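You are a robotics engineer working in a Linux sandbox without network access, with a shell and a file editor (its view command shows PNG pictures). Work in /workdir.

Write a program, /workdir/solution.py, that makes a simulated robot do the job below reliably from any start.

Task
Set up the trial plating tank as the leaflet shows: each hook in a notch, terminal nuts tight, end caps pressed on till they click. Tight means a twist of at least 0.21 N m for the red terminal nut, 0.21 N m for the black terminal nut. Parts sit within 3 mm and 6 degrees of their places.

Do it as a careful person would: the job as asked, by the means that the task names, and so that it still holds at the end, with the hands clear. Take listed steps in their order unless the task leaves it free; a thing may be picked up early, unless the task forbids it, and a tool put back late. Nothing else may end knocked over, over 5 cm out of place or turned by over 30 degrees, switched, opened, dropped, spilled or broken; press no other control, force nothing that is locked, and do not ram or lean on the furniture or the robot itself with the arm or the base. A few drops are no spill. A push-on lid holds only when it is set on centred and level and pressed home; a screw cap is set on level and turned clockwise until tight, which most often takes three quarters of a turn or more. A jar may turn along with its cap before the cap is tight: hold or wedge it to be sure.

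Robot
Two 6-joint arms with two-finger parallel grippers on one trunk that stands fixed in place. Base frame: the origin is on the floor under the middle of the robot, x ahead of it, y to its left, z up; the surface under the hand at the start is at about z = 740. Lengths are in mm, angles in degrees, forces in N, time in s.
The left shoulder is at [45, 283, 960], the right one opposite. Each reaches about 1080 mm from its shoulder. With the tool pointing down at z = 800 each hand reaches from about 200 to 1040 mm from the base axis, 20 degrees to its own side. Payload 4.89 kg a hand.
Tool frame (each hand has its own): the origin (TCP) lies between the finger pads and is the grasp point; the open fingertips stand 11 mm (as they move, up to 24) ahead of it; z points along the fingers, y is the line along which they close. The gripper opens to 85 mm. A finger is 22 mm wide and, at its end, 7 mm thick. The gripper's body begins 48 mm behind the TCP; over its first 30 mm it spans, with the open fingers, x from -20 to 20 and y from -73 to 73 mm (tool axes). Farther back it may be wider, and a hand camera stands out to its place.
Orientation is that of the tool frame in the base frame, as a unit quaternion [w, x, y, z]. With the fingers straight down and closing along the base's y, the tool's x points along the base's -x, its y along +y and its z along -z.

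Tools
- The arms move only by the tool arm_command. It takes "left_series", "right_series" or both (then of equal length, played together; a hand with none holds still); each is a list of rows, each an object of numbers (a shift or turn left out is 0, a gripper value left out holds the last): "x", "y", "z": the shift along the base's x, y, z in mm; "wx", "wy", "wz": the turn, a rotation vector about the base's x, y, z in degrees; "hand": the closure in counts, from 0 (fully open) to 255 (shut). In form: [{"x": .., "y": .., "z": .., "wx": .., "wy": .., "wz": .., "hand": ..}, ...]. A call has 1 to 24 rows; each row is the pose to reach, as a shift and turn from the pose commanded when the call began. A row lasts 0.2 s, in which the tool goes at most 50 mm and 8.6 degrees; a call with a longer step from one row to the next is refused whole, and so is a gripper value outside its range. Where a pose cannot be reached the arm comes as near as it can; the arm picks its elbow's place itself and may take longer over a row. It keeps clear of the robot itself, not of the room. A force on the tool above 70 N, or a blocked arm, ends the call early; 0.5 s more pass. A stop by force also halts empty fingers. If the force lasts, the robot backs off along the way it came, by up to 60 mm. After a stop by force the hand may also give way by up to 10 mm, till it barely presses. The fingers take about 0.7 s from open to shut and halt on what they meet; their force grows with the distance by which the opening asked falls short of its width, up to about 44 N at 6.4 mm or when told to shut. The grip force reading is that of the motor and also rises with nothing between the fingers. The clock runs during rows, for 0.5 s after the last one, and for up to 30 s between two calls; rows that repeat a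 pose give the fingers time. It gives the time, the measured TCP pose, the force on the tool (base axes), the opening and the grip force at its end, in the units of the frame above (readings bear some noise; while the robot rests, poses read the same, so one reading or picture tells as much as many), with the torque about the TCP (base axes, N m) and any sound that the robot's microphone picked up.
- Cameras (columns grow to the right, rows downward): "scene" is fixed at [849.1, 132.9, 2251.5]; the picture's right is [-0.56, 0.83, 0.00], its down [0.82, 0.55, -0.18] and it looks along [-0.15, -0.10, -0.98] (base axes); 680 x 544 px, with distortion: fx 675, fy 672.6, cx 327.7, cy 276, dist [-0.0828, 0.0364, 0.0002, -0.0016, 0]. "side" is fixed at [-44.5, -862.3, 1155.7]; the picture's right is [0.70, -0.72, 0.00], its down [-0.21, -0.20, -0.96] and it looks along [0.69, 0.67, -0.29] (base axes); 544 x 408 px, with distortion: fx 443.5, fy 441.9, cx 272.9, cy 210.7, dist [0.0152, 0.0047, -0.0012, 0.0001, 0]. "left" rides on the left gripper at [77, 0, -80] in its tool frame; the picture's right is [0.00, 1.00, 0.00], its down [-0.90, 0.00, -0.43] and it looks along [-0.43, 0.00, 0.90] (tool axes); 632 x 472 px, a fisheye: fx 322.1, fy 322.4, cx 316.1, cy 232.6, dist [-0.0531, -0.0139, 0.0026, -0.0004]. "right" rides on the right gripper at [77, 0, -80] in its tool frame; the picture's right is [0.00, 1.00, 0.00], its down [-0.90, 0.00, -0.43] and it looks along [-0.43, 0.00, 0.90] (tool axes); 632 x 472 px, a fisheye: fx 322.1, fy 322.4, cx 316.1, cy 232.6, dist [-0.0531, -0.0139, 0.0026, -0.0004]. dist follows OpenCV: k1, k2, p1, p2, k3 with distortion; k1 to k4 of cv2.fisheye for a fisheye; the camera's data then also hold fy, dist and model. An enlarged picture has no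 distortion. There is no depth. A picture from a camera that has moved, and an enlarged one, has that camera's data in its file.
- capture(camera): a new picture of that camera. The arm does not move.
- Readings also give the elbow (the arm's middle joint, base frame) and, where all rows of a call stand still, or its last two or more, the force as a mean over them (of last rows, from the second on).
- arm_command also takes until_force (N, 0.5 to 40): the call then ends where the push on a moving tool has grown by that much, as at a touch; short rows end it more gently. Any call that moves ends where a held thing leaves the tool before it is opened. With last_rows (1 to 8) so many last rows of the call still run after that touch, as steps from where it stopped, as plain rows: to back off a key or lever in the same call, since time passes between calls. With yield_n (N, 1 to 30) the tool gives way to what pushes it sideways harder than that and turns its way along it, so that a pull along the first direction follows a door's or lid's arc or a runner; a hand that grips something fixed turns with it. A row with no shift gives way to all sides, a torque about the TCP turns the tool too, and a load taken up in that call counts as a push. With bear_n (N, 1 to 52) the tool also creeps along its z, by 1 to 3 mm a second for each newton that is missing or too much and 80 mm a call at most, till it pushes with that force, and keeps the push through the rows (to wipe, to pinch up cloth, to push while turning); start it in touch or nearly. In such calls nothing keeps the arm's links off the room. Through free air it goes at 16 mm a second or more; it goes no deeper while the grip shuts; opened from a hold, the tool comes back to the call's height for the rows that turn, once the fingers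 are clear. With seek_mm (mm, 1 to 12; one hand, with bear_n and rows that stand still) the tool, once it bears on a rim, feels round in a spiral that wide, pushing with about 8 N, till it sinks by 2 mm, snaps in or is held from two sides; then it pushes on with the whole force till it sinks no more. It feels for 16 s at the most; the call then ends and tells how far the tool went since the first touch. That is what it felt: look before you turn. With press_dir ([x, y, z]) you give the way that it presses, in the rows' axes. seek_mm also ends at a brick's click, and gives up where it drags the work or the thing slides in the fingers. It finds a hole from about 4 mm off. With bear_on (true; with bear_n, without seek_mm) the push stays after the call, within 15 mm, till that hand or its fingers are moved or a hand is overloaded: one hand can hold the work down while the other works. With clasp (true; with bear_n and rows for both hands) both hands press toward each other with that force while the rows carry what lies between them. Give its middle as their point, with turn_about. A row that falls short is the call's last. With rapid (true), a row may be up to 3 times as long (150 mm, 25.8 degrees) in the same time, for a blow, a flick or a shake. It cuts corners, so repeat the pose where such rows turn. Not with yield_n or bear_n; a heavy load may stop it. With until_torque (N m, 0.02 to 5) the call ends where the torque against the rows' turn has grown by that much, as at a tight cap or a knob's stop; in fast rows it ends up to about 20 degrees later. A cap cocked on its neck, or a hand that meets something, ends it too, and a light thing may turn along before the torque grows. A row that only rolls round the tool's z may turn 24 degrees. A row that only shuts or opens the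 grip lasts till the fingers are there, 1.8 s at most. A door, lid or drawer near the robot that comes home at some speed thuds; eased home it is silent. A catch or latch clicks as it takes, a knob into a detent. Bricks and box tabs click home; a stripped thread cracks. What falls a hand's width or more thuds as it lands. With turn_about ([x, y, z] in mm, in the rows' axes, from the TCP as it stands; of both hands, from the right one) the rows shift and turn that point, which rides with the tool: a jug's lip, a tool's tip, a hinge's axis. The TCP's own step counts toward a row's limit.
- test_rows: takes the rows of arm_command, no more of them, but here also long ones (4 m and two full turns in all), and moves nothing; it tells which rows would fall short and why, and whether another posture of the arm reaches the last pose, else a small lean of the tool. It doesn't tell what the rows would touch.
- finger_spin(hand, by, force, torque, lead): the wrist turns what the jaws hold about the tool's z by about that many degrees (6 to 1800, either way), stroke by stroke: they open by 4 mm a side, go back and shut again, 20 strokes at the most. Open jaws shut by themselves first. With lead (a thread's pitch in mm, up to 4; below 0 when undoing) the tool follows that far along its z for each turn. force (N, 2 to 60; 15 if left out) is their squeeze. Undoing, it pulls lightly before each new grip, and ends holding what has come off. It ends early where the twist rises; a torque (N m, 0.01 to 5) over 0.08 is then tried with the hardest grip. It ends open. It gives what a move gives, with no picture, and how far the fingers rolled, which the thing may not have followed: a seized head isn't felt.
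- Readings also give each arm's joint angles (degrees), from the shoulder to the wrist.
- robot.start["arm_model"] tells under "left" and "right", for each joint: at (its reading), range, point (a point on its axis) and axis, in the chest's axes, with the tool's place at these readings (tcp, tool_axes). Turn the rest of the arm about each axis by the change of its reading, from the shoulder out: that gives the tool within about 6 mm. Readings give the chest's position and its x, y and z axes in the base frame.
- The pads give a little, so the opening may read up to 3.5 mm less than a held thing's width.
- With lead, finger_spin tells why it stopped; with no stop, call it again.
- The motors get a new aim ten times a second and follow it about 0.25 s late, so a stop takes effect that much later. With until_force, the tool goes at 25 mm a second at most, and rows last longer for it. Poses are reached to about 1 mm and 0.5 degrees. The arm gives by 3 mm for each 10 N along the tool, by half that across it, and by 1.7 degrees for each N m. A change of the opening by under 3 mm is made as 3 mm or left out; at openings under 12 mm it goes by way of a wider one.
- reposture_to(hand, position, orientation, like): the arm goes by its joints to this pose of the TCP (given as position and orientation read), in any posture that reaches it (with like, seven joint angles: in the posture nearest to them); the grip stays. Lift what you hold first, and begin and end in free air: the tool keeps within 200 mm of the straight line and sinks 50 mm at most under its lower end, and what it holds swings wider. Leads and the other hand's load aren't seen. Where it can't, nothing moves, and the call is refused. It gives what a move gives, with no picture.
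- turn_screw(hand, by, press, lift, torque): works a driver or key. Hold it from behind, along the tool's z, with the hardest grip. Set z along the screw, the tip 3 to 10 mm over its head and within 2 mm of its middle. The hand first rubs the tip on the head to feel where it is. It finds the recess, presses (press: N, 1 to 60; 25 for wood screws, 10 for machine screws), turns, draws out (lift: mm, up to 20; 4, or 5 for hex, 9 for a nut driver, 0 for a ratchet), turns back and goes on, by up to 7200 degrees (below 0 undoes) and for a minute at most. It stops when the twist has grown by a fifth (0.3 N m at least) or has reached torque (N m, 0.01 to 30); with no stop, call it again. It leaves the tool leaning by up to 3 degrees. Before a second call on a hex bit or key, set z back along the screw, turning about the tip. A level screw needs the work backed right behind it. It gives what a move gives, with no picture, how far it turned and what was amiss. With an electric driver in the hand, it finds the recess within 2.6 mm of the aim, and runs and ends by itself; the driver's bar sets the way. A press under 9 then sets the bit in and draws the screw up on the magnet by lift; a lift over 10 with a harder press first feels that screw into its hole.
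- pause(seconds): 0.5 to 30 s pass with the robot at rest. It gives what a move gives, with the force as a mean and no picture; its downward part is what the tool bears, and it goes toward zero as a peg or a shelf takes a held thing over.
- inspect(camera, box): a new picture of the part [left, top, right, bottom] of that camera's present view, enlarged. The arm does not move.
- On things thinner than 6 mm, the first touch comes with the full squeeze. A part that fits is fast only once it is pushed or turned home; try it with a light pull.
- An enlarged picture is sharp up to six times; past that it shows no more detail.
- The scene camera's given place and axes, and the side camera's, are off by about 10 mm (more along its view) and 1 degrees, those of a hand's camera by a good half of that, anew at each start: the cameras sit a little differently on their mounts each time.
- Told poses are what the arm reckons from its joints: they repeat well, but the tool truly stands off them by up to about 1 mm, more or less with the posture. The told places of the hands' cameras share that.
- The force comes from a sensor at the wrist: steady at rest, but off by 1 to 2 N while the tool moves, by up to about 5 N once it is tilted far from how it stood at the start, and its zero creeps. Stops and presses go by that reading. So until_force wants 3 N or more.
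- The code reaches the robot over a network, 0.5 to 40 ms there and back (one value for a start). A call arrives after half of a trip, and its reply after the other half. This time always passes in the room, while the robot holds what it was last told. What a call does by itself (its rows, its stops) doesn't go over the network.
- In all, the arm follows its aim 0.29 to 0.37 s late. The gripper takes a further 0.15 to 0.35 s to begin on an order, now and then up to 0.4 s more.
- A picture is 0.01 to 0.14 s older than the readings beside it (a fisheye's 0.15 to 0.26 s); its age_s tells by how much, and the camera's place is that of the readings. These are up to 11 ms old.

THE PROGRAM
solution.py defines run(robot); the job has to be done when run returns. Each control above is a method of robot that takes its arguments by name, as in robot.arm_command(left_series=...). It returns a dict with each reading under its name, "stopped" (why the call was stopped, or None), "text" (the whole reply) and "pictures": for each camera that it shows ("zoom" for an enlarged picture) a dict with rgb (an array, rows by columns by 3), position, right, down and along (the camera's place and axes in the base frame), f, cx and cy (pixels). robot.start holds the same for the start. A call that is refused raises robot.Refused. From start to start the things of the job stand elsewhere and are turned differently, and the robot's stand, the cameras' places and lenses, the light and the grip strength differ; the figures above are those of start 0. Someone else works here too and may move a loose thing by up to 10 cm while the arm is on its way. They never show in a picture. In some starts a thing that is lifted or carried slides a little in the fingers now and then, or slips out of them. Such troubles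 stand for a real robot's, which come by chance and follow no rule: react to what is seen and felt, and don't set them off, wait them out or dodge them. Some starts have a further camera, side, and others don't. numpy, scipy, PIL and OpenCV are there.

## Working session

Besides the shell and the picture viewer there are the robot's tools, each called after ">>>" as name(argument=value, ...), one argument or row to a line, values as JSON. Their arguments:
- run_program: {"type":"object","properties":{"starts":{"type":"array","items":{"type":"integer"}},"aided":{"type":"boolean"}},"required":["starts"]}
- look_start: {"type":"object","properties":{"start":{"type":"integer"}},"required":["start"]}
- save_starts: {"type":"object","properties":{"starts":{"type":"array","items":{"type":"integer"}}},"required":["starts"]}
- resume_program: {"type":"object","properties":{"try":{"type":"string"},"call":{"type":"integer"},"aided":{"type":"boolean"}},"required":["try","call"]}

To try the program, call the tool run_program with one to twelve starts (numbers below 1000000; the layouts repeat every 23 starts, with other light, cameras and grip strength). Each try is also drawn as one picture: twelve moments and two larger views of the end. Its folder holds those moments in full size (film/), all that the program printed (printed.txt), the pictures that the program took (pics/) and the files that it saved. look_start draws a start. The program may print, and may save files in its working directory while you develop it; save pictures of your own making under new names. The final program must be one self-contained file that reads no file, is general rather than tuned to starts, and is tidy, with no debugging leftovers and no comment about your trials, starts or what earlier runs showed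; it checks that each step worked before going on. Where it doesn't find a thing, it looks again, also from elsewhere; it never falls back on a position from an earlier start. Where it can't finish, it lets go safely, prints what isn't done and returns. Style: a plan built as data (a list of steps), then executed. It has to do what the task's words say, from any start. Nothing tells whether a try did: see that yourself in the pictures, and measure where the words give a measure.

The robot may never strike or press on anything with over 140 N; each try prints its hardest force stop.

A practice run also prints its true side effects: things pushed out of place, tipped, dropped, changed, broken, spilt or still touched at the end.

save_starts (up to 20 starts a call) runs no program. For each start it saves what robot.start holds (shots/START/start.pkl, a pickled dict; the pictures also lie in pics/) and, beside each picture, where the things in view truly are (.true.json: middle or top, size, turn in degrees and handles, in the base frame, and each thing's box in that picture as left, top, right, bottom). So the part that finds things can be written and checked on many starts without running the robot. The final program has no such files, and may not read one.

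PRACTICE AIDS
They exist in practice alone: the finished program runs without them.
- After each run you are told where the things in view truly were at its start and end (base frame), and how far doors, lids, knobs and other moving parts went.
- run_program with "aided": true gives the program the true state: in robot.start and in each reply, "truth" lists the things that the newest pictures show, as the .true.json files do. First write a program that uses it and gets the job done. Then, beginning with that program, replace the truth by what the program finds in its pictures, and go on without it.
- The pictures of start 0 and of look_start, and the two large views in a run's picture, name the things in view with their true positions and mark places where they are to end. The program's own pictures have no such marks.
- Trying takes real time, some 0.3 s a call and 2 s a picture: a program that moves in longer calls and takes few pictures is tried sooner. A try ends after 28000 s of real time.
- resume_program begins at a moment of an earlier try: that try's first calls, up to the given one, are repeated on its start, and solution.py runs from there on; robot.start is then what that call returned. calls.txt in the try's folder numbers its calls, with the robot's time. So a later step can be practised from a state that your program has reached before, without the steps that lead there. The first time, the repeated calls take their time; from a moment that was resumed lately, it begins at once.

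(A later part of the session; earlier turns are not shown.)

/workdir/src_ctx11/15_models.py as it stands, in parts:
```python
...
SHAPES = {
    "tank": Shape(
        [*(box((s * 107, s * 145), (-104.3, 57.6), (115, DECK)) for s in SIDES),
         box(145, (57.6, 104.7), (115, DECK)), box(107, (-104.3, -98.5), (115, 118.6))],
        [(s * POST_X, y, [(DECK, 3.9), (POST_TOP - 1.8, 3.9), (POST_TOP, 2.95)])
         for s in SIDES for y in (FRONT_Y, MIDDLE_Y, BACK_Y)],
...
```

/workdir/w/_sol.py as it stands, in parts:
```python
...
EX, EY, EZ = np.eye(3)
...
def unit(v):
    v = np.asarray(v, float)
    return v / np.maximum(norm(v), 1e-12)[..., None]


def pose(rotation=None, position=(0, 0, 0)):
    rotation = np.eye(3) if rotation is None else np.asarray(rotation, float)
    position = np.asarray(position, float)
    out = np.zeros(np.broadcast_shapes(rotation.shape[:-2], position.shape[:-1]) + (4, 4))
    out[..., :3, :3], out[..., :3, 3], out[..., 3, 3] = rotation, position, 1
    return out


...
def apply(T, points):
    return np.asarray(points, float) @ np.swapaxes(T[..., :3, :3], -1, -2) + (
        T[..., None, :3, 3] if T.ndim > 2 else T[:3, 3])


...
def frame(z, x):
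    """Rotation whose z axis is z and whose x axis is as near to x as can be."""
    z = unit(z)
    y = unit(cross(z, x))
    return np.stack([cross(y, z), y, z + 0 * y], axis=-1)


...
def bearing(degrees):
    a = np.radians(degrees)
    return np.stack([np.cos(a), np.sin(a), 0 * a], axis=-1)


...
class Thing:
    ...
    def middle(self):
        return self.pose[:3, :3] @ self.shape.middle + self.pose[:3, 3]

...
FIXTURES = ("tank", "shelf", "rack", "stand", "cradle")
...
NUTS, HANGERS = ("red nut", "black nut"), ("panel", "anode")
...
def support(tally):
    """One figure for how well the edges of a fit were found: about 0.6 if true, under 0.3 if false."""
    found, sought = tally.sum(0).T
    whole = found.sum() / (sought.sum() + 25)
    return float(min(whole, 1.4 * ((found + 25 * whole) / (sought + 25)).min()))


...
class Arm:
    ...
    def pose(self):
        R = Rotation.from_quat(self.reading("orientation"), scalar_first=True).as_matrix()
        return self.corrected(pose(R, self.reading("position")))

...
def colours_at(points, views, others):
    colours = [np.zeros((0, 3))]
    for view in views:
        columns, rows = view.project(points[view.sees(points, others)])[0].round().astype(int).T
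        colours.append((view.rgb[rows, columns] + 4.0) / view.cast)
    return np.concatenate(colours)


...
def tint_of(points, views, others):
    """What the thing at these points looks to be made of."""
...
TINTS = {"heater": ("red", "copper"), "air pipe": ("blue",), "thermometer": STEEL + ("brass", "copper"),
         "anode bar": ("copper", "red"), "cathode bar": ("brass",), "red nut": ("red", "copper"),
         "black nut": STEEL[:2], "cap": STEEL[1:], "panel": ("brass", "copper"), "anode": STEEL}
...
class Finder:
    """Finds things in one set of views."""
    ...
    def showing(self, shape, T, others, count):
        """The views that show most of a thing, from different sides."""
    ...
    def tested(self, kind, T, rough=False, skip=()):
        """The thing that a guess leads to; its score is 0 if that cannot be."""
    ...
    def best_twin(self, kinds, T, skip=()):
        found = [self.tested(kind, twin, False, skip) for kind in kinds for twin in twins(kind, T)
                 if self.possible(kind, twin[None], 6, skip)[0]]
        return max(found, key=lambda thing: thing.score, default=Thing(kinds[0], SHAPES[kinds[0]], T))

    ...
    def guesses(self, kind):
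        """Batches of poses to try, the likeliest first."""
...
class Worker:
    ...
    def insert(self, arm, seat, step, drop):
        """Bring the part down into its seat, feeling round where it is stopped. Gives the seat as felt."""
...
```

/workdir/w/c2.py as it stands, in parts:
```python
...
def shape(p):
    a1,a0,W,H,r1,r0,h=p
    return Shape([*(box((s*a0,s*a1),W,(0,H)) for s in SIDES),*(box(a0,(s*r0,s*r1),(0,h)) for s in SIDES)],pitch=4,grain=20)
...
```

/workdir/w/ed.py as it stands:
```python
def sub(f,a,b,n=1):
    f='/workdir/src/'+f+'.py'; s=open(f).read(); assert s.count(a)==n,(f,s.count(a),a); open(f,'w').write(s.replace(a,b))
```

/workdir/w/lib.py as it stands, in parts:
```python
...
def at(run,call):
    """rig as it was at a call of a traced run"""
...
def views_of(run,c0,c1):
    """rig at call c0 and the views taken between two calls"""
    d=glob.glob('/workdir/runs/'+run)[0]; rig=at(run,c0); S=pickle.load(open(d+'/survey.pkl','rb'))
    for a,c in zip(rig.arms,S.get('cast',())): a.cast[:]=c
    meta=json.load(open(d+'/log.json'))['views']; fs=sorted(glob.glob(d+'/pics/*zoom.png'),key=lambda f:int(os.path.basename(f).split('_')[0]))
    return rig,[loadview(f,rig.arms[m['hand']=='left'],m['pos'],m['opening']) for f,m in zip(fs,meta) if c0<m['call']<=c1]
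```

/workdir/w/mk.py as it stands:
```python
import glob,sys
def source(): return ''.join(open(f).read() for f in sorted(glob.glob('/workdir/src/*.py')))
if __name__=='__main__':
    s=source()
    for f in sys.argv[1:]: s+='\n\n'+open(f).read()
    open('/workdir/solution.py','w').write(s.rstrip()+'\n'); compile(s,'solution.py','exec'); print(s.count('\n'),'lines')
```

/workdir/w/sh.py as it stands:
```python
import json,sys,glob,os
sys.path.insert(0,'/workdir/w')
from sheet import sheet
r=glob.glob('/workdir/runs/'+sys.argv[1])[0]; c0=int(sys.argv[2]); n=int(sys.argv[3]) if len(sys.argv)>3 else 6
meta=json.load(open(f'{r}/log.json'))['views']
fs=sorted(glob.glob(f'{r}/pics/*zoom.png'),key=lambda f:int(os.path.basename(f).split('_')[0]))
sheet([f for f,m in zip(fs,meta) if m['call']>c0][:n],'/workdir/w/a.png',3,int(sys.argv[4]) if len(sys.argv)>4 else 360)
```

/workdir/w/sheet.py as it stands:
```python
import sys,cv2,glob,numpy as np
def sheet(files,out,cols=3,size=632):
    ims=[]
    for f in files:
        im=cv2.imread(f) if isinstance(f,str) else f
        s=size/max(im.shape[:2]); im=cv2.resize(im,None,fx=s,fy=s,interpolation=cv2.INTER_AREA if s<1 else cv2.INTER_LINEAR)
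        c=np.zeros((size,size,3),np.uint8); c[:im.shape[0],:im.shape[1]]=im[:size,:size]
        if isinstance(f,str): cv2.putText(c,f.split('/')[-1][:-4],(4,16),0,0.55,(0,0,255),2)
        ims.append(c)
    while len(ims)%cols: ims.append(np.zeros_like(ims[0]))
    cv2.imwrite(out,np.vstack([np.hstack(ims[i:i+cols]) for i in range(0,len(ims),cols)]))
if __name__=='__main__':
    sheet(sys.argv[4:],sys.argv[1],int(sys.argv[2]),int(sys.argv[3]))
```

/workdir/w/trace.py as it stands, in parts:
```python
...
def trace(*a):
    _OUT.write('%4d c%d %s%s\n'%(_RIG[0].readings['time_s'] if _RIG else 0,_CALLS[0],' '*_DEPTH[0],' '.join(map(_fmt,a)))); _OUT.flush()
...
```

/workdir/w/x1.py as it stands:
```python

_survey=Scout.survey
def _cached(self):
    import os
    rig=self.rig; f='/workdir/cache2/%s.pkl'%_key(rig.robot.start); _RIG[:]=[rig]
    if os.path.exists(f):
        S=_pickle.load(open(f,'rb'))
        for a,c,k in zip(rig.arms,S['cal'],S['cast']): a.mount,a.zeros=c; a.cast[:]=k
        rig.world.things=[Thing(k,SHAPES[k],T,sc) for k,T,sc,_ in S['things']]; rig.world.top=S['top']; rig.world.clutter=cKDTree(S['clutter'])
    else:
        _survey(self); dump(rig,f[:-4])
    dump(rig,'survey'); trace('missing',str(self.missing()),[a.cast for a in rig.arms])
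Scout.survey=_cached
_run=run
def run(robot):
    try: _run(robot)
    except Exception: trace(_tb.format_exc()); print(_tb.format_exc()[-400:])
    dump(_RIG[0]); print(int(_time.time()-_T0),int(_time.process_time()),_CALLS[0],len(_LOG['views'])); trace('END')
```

```bash
cd /workdir && cat src/20_fit.py | sed -n '60,172p'
```

```text
        return self._slopes

    def edges_near(self, pixels, normals, reach):
        """Offset (along the normals) and worth (0..1) of the likeliest edge within about reach pixels."""
        span = int(np.ceil(min(2.2 * reach, 40))) + 1
        steps = np.arange(-span, span + 1, dtype=np.float32)
        (x, y), (nx, ny) = (v.T.astype(np.float32)[..., None] for v in (pixels, normals))
        J = cv2.remap(self.slopes(), x + nx * steps, y + ny * steps, cv2.INTER_LINEAR) / np.float32(64)
        trace = J[..., 0] + J[..., 2]
        across = trace * (J[..., 0] * (nx * nx) + J[..., 1] * (2 * nx * ny) + J[..., 2] * (ny * ny))
        along = trace * trace - across
        size = np.sqrt(np.maximum(across, 0))
        before, here, after = size[:, :-2], size[:, 1:-1], size[:, 2:]
        peak = (here >= before) & (here > after)
        offset = steps[1:-1] + np.where(peak, (before - after) / (2 * (before - 2 * here + after) - 1e-6), 0)
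        clean = np.sqrt(np.maximum(across - 6 * along - 1.5, 0))[:, 1:-1]
        worth = peak * clean / (clean + 1.5) * np.exp(-0.5 * (offset / reach) ** 2)
        best = np.arange(len(pixels)), worth.argmax(1)
        return offset[best], worth[best]


def edge_terms(view, points, tangents, pivot, reach):
    """Offsets (mm) of the picture's edges from these points, their worth, and how a small shift
    and turn (radians) about the pivot would move the points."""
    pixels, depth = view.project(points)
    normals = unit(view.project(points + 0.1 * tangents)[0] - pixels)[:, ::-1] * (-1, 1)
    scale = view.f / depth
    offset, worth = view.edges_near(pixels, normals, max(reach * scale.mean(), 0.8))
    across = np.column_stack([normals, -dot(pixels - view.centre, normals) / view.f]) @ view.pose[:3, :3].T
    return offset / scale, worth, np.hstack([across, cross(points - pivot, across)])


def visible_edges(shape, T, view, others=(), thin=1):
    points, tangents = shape.outline(apply(inverse(T), view.eye))
    points, tangents = points[::thin], tangents[::thin]
    seen = view.sees(apply(T, points), others)
    return points[seen], tangents[seen]


def nudged(T, step, pivot):
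    R = Rotation.from_rotvec(step[3:]).as_matrix()
    return pose(R, pivot + step[:3] - R @ pivot) @ T


FREE = (20, 20, 20, 30, 30, 30)


def fit(shape, T, views, others=(), reaches=(2, 1, 0.5), slack=FREE, axes=np.eye(3), pivot=None, thin=1):
    """Pull a shape's pose onto the edges in the views. slack is how far it may stray along and
    about the axes. Gives the pose and, for each view and end of the shape, the amount of edge
    found and of edge looked for."""
    pivot = apply(T, shape.middle) if pivot is None else pivot
    basis = np.kron(np.eye(2), axes)
    prior = basis @ np.diag(1 / np.r_[slack[:3], np.radians(slack[3:])] ** 2) @ basis.T
    strayed, tally = np.zeros(6), np.zeros((len(views), 2, 2))
    for stage, reach in enumerate(reaches):
        if stage % 2 == 0:
            edges = [visible_edges(shape, T, view, others, thin) for view in views]
        for _ in range(2):
            terms = {i: edge_terms(view, apply(T, points), tangents @ T[:3, :3].T, pivot, reach)
                     for i, (view, (points, tangents)) in enumerate(zip(views, edges)) if len(points) > 2}
            if not terms:
                return T, tally
            offset, worth, J = (np.concatenate(column) for column in zip(*terms.values()))
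            step = np.zeros(6)
            for _ in range(3):
                weight = worth / (1 + ((offset - J @ step) / (0.7 * reach)) ** 2) / (4 * reach ** 2)
                step = np.linalg.solve(J.T @ (J * weight[:, None]) + prior, J.T @ (weight * offset) - prior @ strayed)
            T, strayed = nudged(T, step, pivot + strayed[:3]), strayed + step
    for i, (_, worth, _) in terms.items():
        upper = edges[i][0][:, 2] > shape.neck
        tally[i] = [(worth[end].sum() * thin, end.sum() * thin) for end in (~upper, upper)]
    return T, tally


def glance(points, tangents, poses, view, reach):
    """For each of many poses, how much edge a view shows at these points of a shape; NaN if out of it."""
    places, ways = apply(poses, points), tangents @ np.swapaxes(poses[:, :3, :3], 1, 2)
    inside, found = np.nonzero(view.holds(places).all(1))[0], np.full(len(poses), np.nan)
    for k in np.array_split(inside, len(inside) * len(points) // 20000 + 1) if len(inside) and len(points) else ():
        worth = edge_terms(view, places[k].reshape(-1, 3), ways[k].reshape(-1, 3), 0, reach)[1]
        found[k] = worth.reshape(len(k), -1).mean(1)
    return found


def slid(shape, T, views, others):
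    """The pose, slid over the bench to where its edges meet those of the views best."""
    steps = np.arange(-12, 13, 3)
    poses = moved(T, np.array([(x, y, 0) for x in steps for y in steps if np.hypot(x, y) < 13]))
    thin = max(1, len(shape.points) // 50)
    found = [glance(*visible_edges(shape, T, view, others, thin), poses, view, 1.2) for view in views]
    return poses[np.nansum(found, 0).argmax()]


def rolled(kind, T, views, others):
    """The pose of a part; for the heater, rolled till its pins lie on edges of the views."""
    if kind != "heater":
        return T
    poses, found = T @ turn(EZ, np.arange(-90, 90, 3)), np.zeros(60)
    for (k, guess), view in itertools.product(enumerate(poses), views):
        points, tangents = visible_edges(SHAPES["pins"], guess, view, [*others, Thing(kind, SHAPES[kind], guess)])
        if len(points):
            found[k] += edge_terms(view, apply(guess, points), tangents @ guess[:3, :3].T, 0, 0.4)[1].sum()
    return poses[found.argmax()] if found.max() > 0 else T


def support(tally):
    """One figure for how well the edges of a fit were found: about 0.6 if true, under 0.3 if false."""
    found, sought = tally.sum(0).T
    whole = found.sum() / (sought.sum() + 25)
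    return float(min(whole, 1.4 * ((found + 25 * whole) / (sought + 25)).min()))
```

```bash
cd /workdir && grep -n "cores" src/10_shape.py src/15_models.py src/70_grips.py; grep "black nut" runs/028_start71/trace.txt | cut -c1-140 | head -50; cat runs/02[2478]*/trace.txt | grep -o "find \[<black nut.*" | cut -c8-80 | sort -t's' -k2 | head -40
```

```text
src/10_shape.py:47:        self.cores = np.array([np.average(b, 0, (1 - s, s)) for b in self.boxes for s in (0.35, 0.65)] + [
 139 c128 = find [<black nut [657, -395, 753] z[-0.44, -0.9, 0.01] s0.50>]
 139 c128 > confirm <black nut [657, -395, 753] z[-0.44, -0.9, 0.01] s0.50>
 836 c397 STEP 7 black nut
 836 c397 > pick pick black nut r c15.3 w27 tip[0, 2, 14] rel75 tilt21 at[662, -385, 753] narrow black nut
 877 c422  > confirm <black nut [657, -395, 754] z[-0.44, -0.9, 0.0] s0.63>
 898 c437 ! pick the fingers did not get hold of the black nut
 898 c437 > slide slide rack r c9.7 w10 tip[-113, 0, 100] rel0 tilt0 at[730, -479, 740] narrow black nut
 957 c465  > confirm <black nut [657, -395, 753] z[-0.44, -0.9, 0.01] s0.64>
1002 c499 > look_again black nut []
1002 c499  > search black nut [661.84, -74.38, 810.5]
1683 c947 > look_again black nut []
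1683 c947  > search black nut [661.84, -74.38, 810.5]
1911 c1124   = find [<black nut [754, 654, 764] z[-0.39, -0.38, 0.84] s0.44>]
1911 c1124   > confirm <black nut [754, 654, 764] z[-0.39, -0.38, 0.84] s0.44>
2208 c1275    = find [<black nut [660, -456, 754] z[-0.42, -0.91, 0.01] s0.51>]
2208 c1275    > confirm <black nut [660, -456, 754] z[-0.42, -0.91, 0.01] s0.51> False
2222 c1284 > pick pick black nut r c10.4 w22 tip[0, -1, 11] rel90 tilt15 at[665, -447, 753] black nut
2231 c1288  > confirm <black nut [660, -457, 753] z[-0.41, -0.91, 0.01] s0.53>
2243 c1297 > pick pick black nut r c10.3 w22 tip[0, -1, 11] rel90 tilt15 at[665, -446, 753] black nut
2280 c1321  > confirm <black nut [660, -456, 754] z[-0.41, -0.91, 0.01] s0.55>
2302 c1336 ! pick the fingers did not get hold of the black nut
2302 c1336 > pick pick black nut r c11.7 w22 tip[0, -1, 11] rel90 tilt15 at[665, -447, 754] black nut
2311 c1341  > confirm <black nut [661, -457, 754] z[-0.36, -0.93, -0.01] s0.60>
2321 c1350 > pick pick black nut r c11.7 w22 tip[-1, 2, 11] rel90 tilt30 at[665, -447, 753] black nut
2361 c1375  > confirm <black nut [661, -458, 753] z[-0.36, -0.93, 0.01] s0.56>
2371 c1384 ! pick the fingers did not get hold of the black nut
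2371 c1384 > pick pick black nut r c12.6 w22 tip[2, -7, 11] rel90 tilt15 at[667, -448, 753] black nut
2405 c1408  > confirm <black nut [663, -458, 754] z[-0.35, -0.94, 0.01] s0.57>
2416 c1417 ! pick the fingers did not get hold of the black nut
2614 c1564 > confirm <black nut [663, -459, 754] z[-0.38, -0.93, 0.0] s0.60> False
2647 c1591 > pick pick black nut r c9.1 w27 tip[0, -1, 13] rel45 tilt47 at[667, -449, 753] black nut
2688 c1616  > confirm <black nut [663, -459, 754] z[-0.37, -0.93, -0.0] s0.60>
2734 c1650    = find [<black nut [669, -459, 753] z[-0.39, -0.92, -0.0] s0.54>]
2734 c1650 ! pick the fingers did not get hold of the black nut
2734 c1650 > pick pick panel r c8.7 w38 tip[0, 10, -47] rel30 tilt52 at[647, -449, 754] black nut
2779 c1665 > put_down rest panel r c5.2 w38 tip[0, 10, -47] rel30 tilt47 at[372, -10, 755] black nut
2812 c1681 > pick pick black nut r c8.1 w27 tip[0, -1, 13] rel45 tilt47 at[673, -449, 753] black nut
2840 c1695 > put_down rest black nut r c5.2 w27 tip[0, 0, 13] rel45 tilt45 at[375, 225, 741] black nut
2862 c1703  > confirm <black nut [375, 225, 751] z[-0.0, -0.0, 1.0] s0.54>
2879 c1713 > pick pick black nut l c0.8 w27 tip[0, 0, 7] rel0 tilt2 at[375, 225, 740] black nut
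2907 c1726  > confirm <black nut [376, 225, 751] z[0.03, -0.01, 1.0] s0.61>
2948 c1759    = find [<black nut [302, 219, 751] z[0.0, 0.0, 1.0] s0.55>]
2948 c1759 ! pick the fingers did not get hold of the black nut
2948 c1759 > pick pick black nut l c1.5 w27 tip[0, 0, 7] rel0 tilt0 at[302, 219, 740] black nut
2975 c1772 > seat seat black nut l c0.0 w27 tip[0, 0, 7] rel0 tilt1 at[638, 50, 873] black nut
black nut [663, -389, 751] z[-0.0, 0.02, 1.0] s0.44>]
black nut [738, 182, 754] z[-0.32, -0.52, 0.79] s0.44>]
black nut [754, 654, 764] z[-0.39, -0.38, 0.84] s0.44>]
black nut [735, 191, 755] z[-0.63, -0.14, 0.77] s0.47>]
black nut [662, -389, 752] z[0.0, -0.01, 1.0] s0.49>]
black nut [663, -492, 753] z[-0.0, -1.0, -0.01] s0.49>]
black nut [657, -395, 753] z[-0.44, -0.9, 0.01] s0.50>]
black nut [488, -353, 751] z[-0.0, -0.0, 1.0] s0.51>]
black nut [660, -456, 754] z[-0.42, -0.91, 0.01] s0.51>]
black nut [662, -389, 751] z[0.01, -0.0, 1.0] s0.52>]
black nut [392, -291, 751] z[-0.02, 0.01, 1.0] s0.53>]
black nut [441, -349, 750] z[-0.01, -0.02, 1.0] s0.53>]
black nut [437, -359, 750] z[-0.0, -0.01, 1.0] s0.54>]
black nut [441, -349, 751] z[-0.0, -0.02, 1.0] s0.54>]
black nut [620, -295, 750] z[-0.02, -0.02, 1.0] s0.54>]
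black nut [621, -400, 751] z[-0.0, 0.0, 1.0] s0.54>]
black nut [669, -459, 753] z[-0.39, -0.92, -0.0] s0.54>]
black nut [670, -472, 750] z[0.0, -0.02, 1.0] s0.54>]
black nut [730, -663, 751] z[-0.0, -0.02, 1.0] s0.54>]
black nut [302, 219, 751] z[0.0, 0.0, 1.0] s0.55>]
black nut [404, -275, 750] z[-0.03, -0.02, 1.0] s0.55>]
black nut [453, -292, 754] z[-0.21, -0.98, 0.01] s0.55>]
black nut [669, -473, 750] z[0.01, -0.02, 1.0] s0.55>]
black nut [732, -630, 750] z[0.01, -0.04, 1.0] s0.55>]
black nut [371, -313, 750] z[-0.01, -0.01, 1.0] s0.56>]
black nut [392, -292, 752] z[-0.0, -0.01, 1.0] s0.56>]
black nut [504, 57, 753] z[0.03, 0.04, -1.0] s0.56>]
black nut [642, -372, 751] z[-0.01, -0.02, 1.0] s0.56>]
black nut [658, -396, 753] z[-0.45, -0.9, 0.01] s0.56>]
black nut [660, -373, 750] z[0.02, -0.0, 1.0] s0.56>]
black nut [733, -629, 750] z[0.0, -0.01, 1.0] s0.56>]
black nut [884, -353, 748] z[-0.06, -0.01, 1.0] s0.56>]
black nut [371, -313, 751] z[-0.01, -0.0, 1.0] s0.57>]
black nut [464, -328, 750] z[-0.0, 0.01, 1.0] s0.57>]
black nut [620, -295, 750] z[0.01, -0.02, 1.0] s0.57>]
black nut [660, -373, 749] z[0.02, -0.01, 1.0] s0.57>]
black nut [725, -488, 751] z[0.01, -0.01, 1.0] s0.57>]
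black nut [731, -662, 751] z[0.0, -0.01, 1.0] s0.57>]
black nut [733, -629, 750] z[0.0, -0.02, 1.0] s0.57>]
black nut [574, -349, 751] z[0.01, -0.02, 1.0] s0.58>]
```

```bash
cd /workdir && sed -n 40,50p src/10_shape.py; sed -n 62,83p src/15_models.py; python3 -c "
import sys; sys.path.insert(0,'w')
from lib import *
print(SHAPES['red nut'].cores, SHAPES['red nut'].neck)"
```

```text
        self.flanks = np.array([(x, y, z, np.interp(z, (z0, z1), (r0, r1))) for x, y, profile in rounds
                                for (z0, r0), (z1, r1) in zip(profile, profile[1:]) if z1 - z0 > 4 * abs(r1 - r0) + 2
                                for z in spread(z0 + 0.5, z1 - 0.5, min(pitch, 3))]).reshape(-1, 4)
        hull = [box((x - r, x + r), (y - r, y + r), (z0, z1)) for x, y, z0, z1, _, r in self.drums]
        corners = np.array(list(self.boxes) + hull).reshape(-1, 3)
        self.bounds = np.array([corners.min(0), corners.max(0)])
        self.middle, self.radius = self.bounds.mean(0), norm(self.bounds[1] - self.bounds[0]) / 2
        self.cores = np.array([np.average(b, 0, (1 - s, s)) for b in self.boxes for s in (0.35, 0.65)] + [
            (x + dx, y, (z0 + z1) / 2) for x, y, z0, z1, r, _ in self.drums if r > 8.5 for dx in (-r / 3, r / 3)])
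        self.skin, self.sparse_skin = self.surface(grain), self.surface(3 * grain)

    "leaflet": Shape(glass=[box((0, 12), 212, (-4, 304))], marks=rectangle(0, 210, 300), grain=900),
    "heater": turned((-98, 3.4), (-91.5, 6.8), (0, 6.8), (0, 13), (27.6, 13), (29.6, 11), more=PINS),
    "thermometer": turned((-99, 1.5), (-94.5, 2.95), (0, 2.95), (0, 16), (14.2, 16)),
    "air pipe": turned((-98.5, 4), (-94.3, 7.6), (-80, 7.6), (-77.5, 3.9), (0, 3.9), (0, 12), (15.7, 12), (17.8, 10),
                       (17.8, 4), (31.4, 3)),
    "anode bar": bar_shape([(-99, -52), (-27.8, 27.8), (52, 99)]),
    "cathode bar": bar_shape([(-99, -72), (-47.8, -12), (12, 47.8), (72, 99)]),
    "red nut": turned((0, 8), (5.1, 8), (5.1, 13.6), (13.6, 13.6), (21.1, 13.6), (22, 12.8)),
    "cap": turned((0, 9), (14.8, 9), (18.1, 6)),
    "panel": hanger_shape(2),
    "anode": hanger_shape(4),
}
SHAPES["black nut"], SHAPES["pins"] = SHAPES["red nut"], Shape(rounds=PINS, pitch=1.0)
LEAFLET_ON_SHELF = shift(5, 0, 103) @ turn(EY, 30.2)
FIXTURES = ("tank", "shelf", "rack", "stand", "cradle")
INSTRUMENTS, BARS = ("heater", "thermometer", "air pipe"), ("anode bar", "cathode bar")
NUTS, HANGERS = ("red nut", "black nut"), ("panel", "anode")
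SMALL = NUTS + ("cap",)
STOCK = {**dict.fromkeys(FIXTURES, 1), "heater": 1, "air pipe": 1, "anode bar": 2, "cathode bar": 1,
         "panel": 3, "anode": 4, "red nut": 2, "black nut": 1, "thermometer": 1, "cap": 3}


[[-4.53  0.    9.35]
 [ 4.53  0.    9.35]
 [-4.53  0.   17.35]
 [ 4.53  0.   17.35]
 [-4.27  0.   21.55]
 [ 4.27  0.   21.55]] -1.0
```

```bash
cd /workdir/w && export OMP_NUM_THREADS=1 OPENBLAS_NUM_THREADS=1 && cat > e_d.py <<'EOF'
from ed import sub
sub('55_detect','''        sound = sound and (kind in FIXTURES or tint_of(apply(T, shape.cores), views, others) in TINTS[kind])
''','''        inside = 11 * RING + 13 * EZ if kind in NUTS else shape.cores
        sound = sound and (kind in FIXTURES or tint_of(apply(T, inside), views, others) in TINTS[kind])
''')
sub('55_detect','''            boss = apply(T, 6.5 * bearing(np.arange(0, 360, 45)) - 0.1 * EZ)
''','''            boss = apply(T, 6.5 * RING - 0.1 * EZ)
''')
sub('55_detect','''STEEL = ("dark", "grey", "pale")
''','''STEEL, RING = ("dark", "grey", "pale"), bearing(np.arange(0, 360, 45))
''')
EOF
python3 e_d.py; python3 lib.py; cat > q15.py <<'EOF'
from lib import *
def feats(t,F):
    V=F.showing(t.shape,t.pose,F.world.things,12); level=np.median([np.percentile(v.rgb[::16,::16,1],75) for v in V])
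    a=colours_at(apply(t.pose,11*RING+13*EZ),V,F.world.things)[:,1]/level
    h=[]
    for v in V:
        ax=frame(unit(t.middle-v.eye),(0.6,0.1,0.8)); h.append(colours_at(t.middle+22*bearing(np.arange(0,360,30))@ax.T,[v],())[:,1]/level)
    h=np.concatenate(h)
    return np.percentile(a,50),np.percentile(a,80),np.percentile(h,35) if len(h) else 0
for run in sys.argv[1:]:
    d='/workdir/runs/'+run; ev=[(int(l.split()[1][1:]),l) for l in open(d+'/trace.txt') if l[:5].strip().isdigit() and ('> ' in l or '= find' in l)]
    for (c0,l),(c1,_) in zip(ev,ev[1:]):
        if '> comb' not in l or not 10<c1-c0<45: continue
        rig,V=views_of(run,c0,c1); V=V[:6]; rig.world.things=[t for t in rig.world.things if t.kind!='black nut' or t.seat]
        F=Finder(rig.world,V); out=[]
        for batch in F.guesses('black nut'):
            for g in sorted((F.tested('black nut',T,True) for T in batch),key=lambda t:-t.score)[:3]:
                if g.score>0.28: out.append(F.best_twin(['black nut'],g.pose))
        if out:
            t=max(out,key=lambda t:t.score)
            if t.score>0.33: print(run[-2:],c0,t.middle.round(),t.pose[2,2].round(1),'%.2f'%t.score,np.round(feats(t,F),2),flush=True)
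EOF
(python3 q15.py 028_start62 028_start59 > q15a.txt 2>&1 &) ; timeout 560 python3 q15.py 028_start68 028_start71 > q15b.txt 2>&1; cat q15a.txt q15b.txt
```

```text
62 176 [ 662. -389.  752.] 1.0 0.50 [0.34 0.4  0.74]
62 529 [ 663. -389.  752.] 1.0 0.45 [0.29 0.33 0.58]
62 697 [737. 182. 755.] 0.8 0.44 [0.24 0.26 0.63]
62 1348 [735. 191. 755.] 0.8 0.47 [0.28 0.34 0.66]
62 1900 [ 609. -165.  756.] 0.8 0.35 [0.53 0.64 0.8 ]
62 2582 [ 769. -163.  754.] 0.7 0.36 [0.5  0.96 0.65]
68 500 [505.  58. 752.] -1.0 0.62 [0.34 0.76 0.85]
68 850 [505.  58. 752.] -1.0 0.62 [0.32 0.49 0.88]
68 1293 [504.  63. 753.] -1.0 0.39 [0.25 0.33 0.89]
68 1388 [506.  53. 755.] -1.0 0.45 [0.38 0.66 0.94]
68 1565 [504.  57. 753.] -1.0 0.56 [0.4  0.73 0.82]
71 819 [ 659. -458.  754.] 0.0 0.39 [0.29 0.39 0.74]
71 892 [ 661. -456.  753.] -0.0 0.41 [0.3  0.55 0.51]
71 1256 [ 660. -456.  754.] 0.0 0.51 [0.29 0.39 0.63]
71 1631 [ 669. -459.  753.] 0.0 0.48 [0.27 0.41 0.6 ]
71 1741 [302. 219. 751.] 1.0 0.57 [0.27 0.35 0.82]
```

```bash
cd /workdir; grep -n -A6 "c1124" runs/028_start71/trace.txt | cut -c1-120 | head -12; python3 w/sh.py 028_start71 1124 3 420
```

```text
143:1911 c1124   = find [<black nut [754, 654, 764] z[-0.39, -0.38, 0.84] s0.44>]
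144:1911 c1124   > confirm <black nut [754, 654, 764] z[-0.39, -0.38, 0.84] s0.44>
145-1959 c1142    > comb [754.18, 653.9, 753.5] 110 None n5
146-1983 c1160   = confirm False
147-1983 c1160   > comb [840.51, -122.11, 753.5] 85 arr
148-2042 c1179   > comb [625.47, 105.4, 753.5] 85 arr
149-2067 c1197   > comb [705.71, -227.55, 753.5] 85 arr
150-2100 c1216   > comb [797.71, -716.71, 753.5] 85 arr
```

View /workdir/w/a.png

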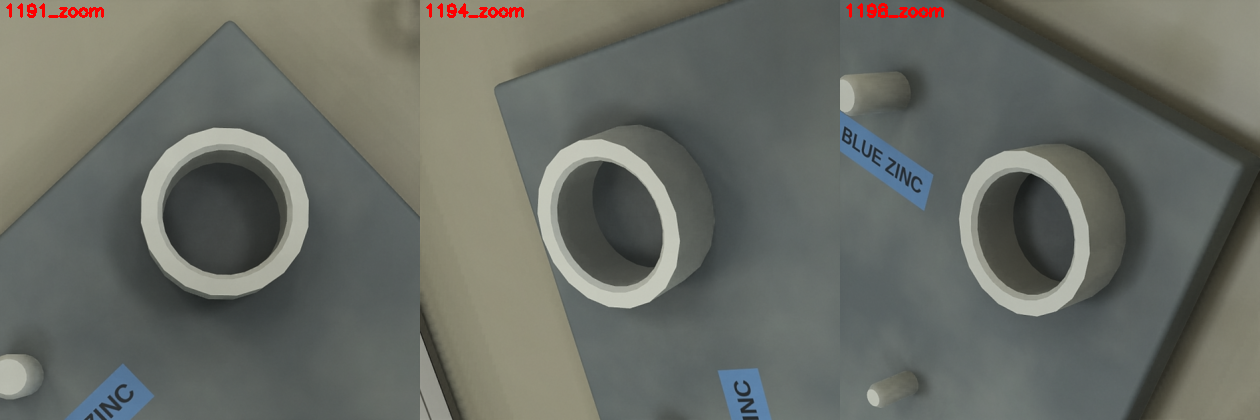

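```bash
cd /workdir/w && export OMP_NUM_THREADS=1 OPENBLAS_NUM_THREADS=1 && cat > e_e.py <<'EOF'
from ed import sub
sub('55_detect','''support(tally) * sound * (1.3 if kind == "thermometer" else 1))''','''support(tally) * sound * FAINT.get(kind, 1))''')
sub('55_detect','''SPOTS = {"heater"''','''FAINT = {"thermometer": 1.3, "black nut": 1.12}  # allowances for parts whose edges show poorly
SPOTS = {"heater"''')
EOF
python3 e_e.py; python3 lib.py; cat > q14.py <<'EOF'
from lib import *
for c1 in (1134,1142):
    rig,V=views_of('028_start71',1124,c1); t=[t for t in at('028_start71',1126).world.things if t.kind=='black nut'][0]; rig.world.things=[x for x in rig.world.things if x.kind!='black nut']
    print(len(V),Finder(rig.world,V).best_twin(['black nut'],t.pose).score)
EOF
python3 q14.py; cd ..; python3 w/tr.py '028_start59' 2 2 -v | cut -c1-170 | head -30
```

```text
3 0.43049496744760074
5 0.31306022243049775
028_start59 
#2@778
 c472 > pick pick air pipe l c2.3 w24 tip[0,1,8] rel30 tilt30 at[797,228,851] | sight True 0.71 [-0.1,-0.1,-0.0] n14 | LOAD left 6.20 24.00 <air pipe [797,229,841] z[0.0,
 c484 > put_down rest air pipe l c5.7 w6 tip[0,1,8] rel30 tilt57 at[468,233,753] | LOAD left 0.00 6 <air pipe [797,524,881] z[-0.02,-0.38,0.92] s0.00>
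 c488 > search air pipe [796.88,523.64,881.22]
 c488 > comb [796.88,523.64,753.78] 140
 c528 > comb [737.54,-165.39,761.78] 125 arr n7
 c672 > comb [779.39,18.85,753.78] 85 arr
 c690 > comb [775.29,372.36,753.78] 85 arr
 c708 > comb [856.21,-122.01,753.78] 85 arr
 c727 > comb [715.89,116.06,753.78] 85 arr
 c745 > comb [673.1,-78.55,753.78] 85 arr
 c763 > comb [850.17,-242.85,753.78] 85 arr
 c781 > comb [702.44,-333.63,753.78] 85 arr
 c799 > comb [867.63,99.67,753.78] 85 arr
 c818 > comb [899.63,396.88,753.78] 85 arr
 c836 > comb [714.1,467.41,753.78] 85 arr
 c854 > comb [622.29,-206.75,753.78] 85 arr
 c872 > comb [662.99,51.06,753.78] 85 arr
 c890 > comb [704.28,-468.37,753.78] 85 arr
 c908 > comb [882.89,-18.7,753.78] 85 arr
 c926 > look_again air pipe []
 c926 > search air pipe [740.11,-165.49,810.78]
 c926 > comb [740.11,-165.49,753.78] 140
 c965 > comb [737.54,-165.39,761.78] 125 arr n7
 c1109 > comb [882.0,-362.71,753.78] 85 arr
 c1128 > comb [953.89,487.48,753.78] 85 arr
 c1146 > comb [702.6,358.41,753.78] 85 arr
 c1164 > comb [578.21,-394.22,753.78] 85 arr
 c1182 > comb [810.02,490.55,753.78] 85 arr
```

```bash
cd /workdir && python3 w/mk.py w/trace.py w/x1.py && df -h /workdir | tail -1
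```

```text
3154 lines
/dev/vda        252G   15G   67G  18% /
```

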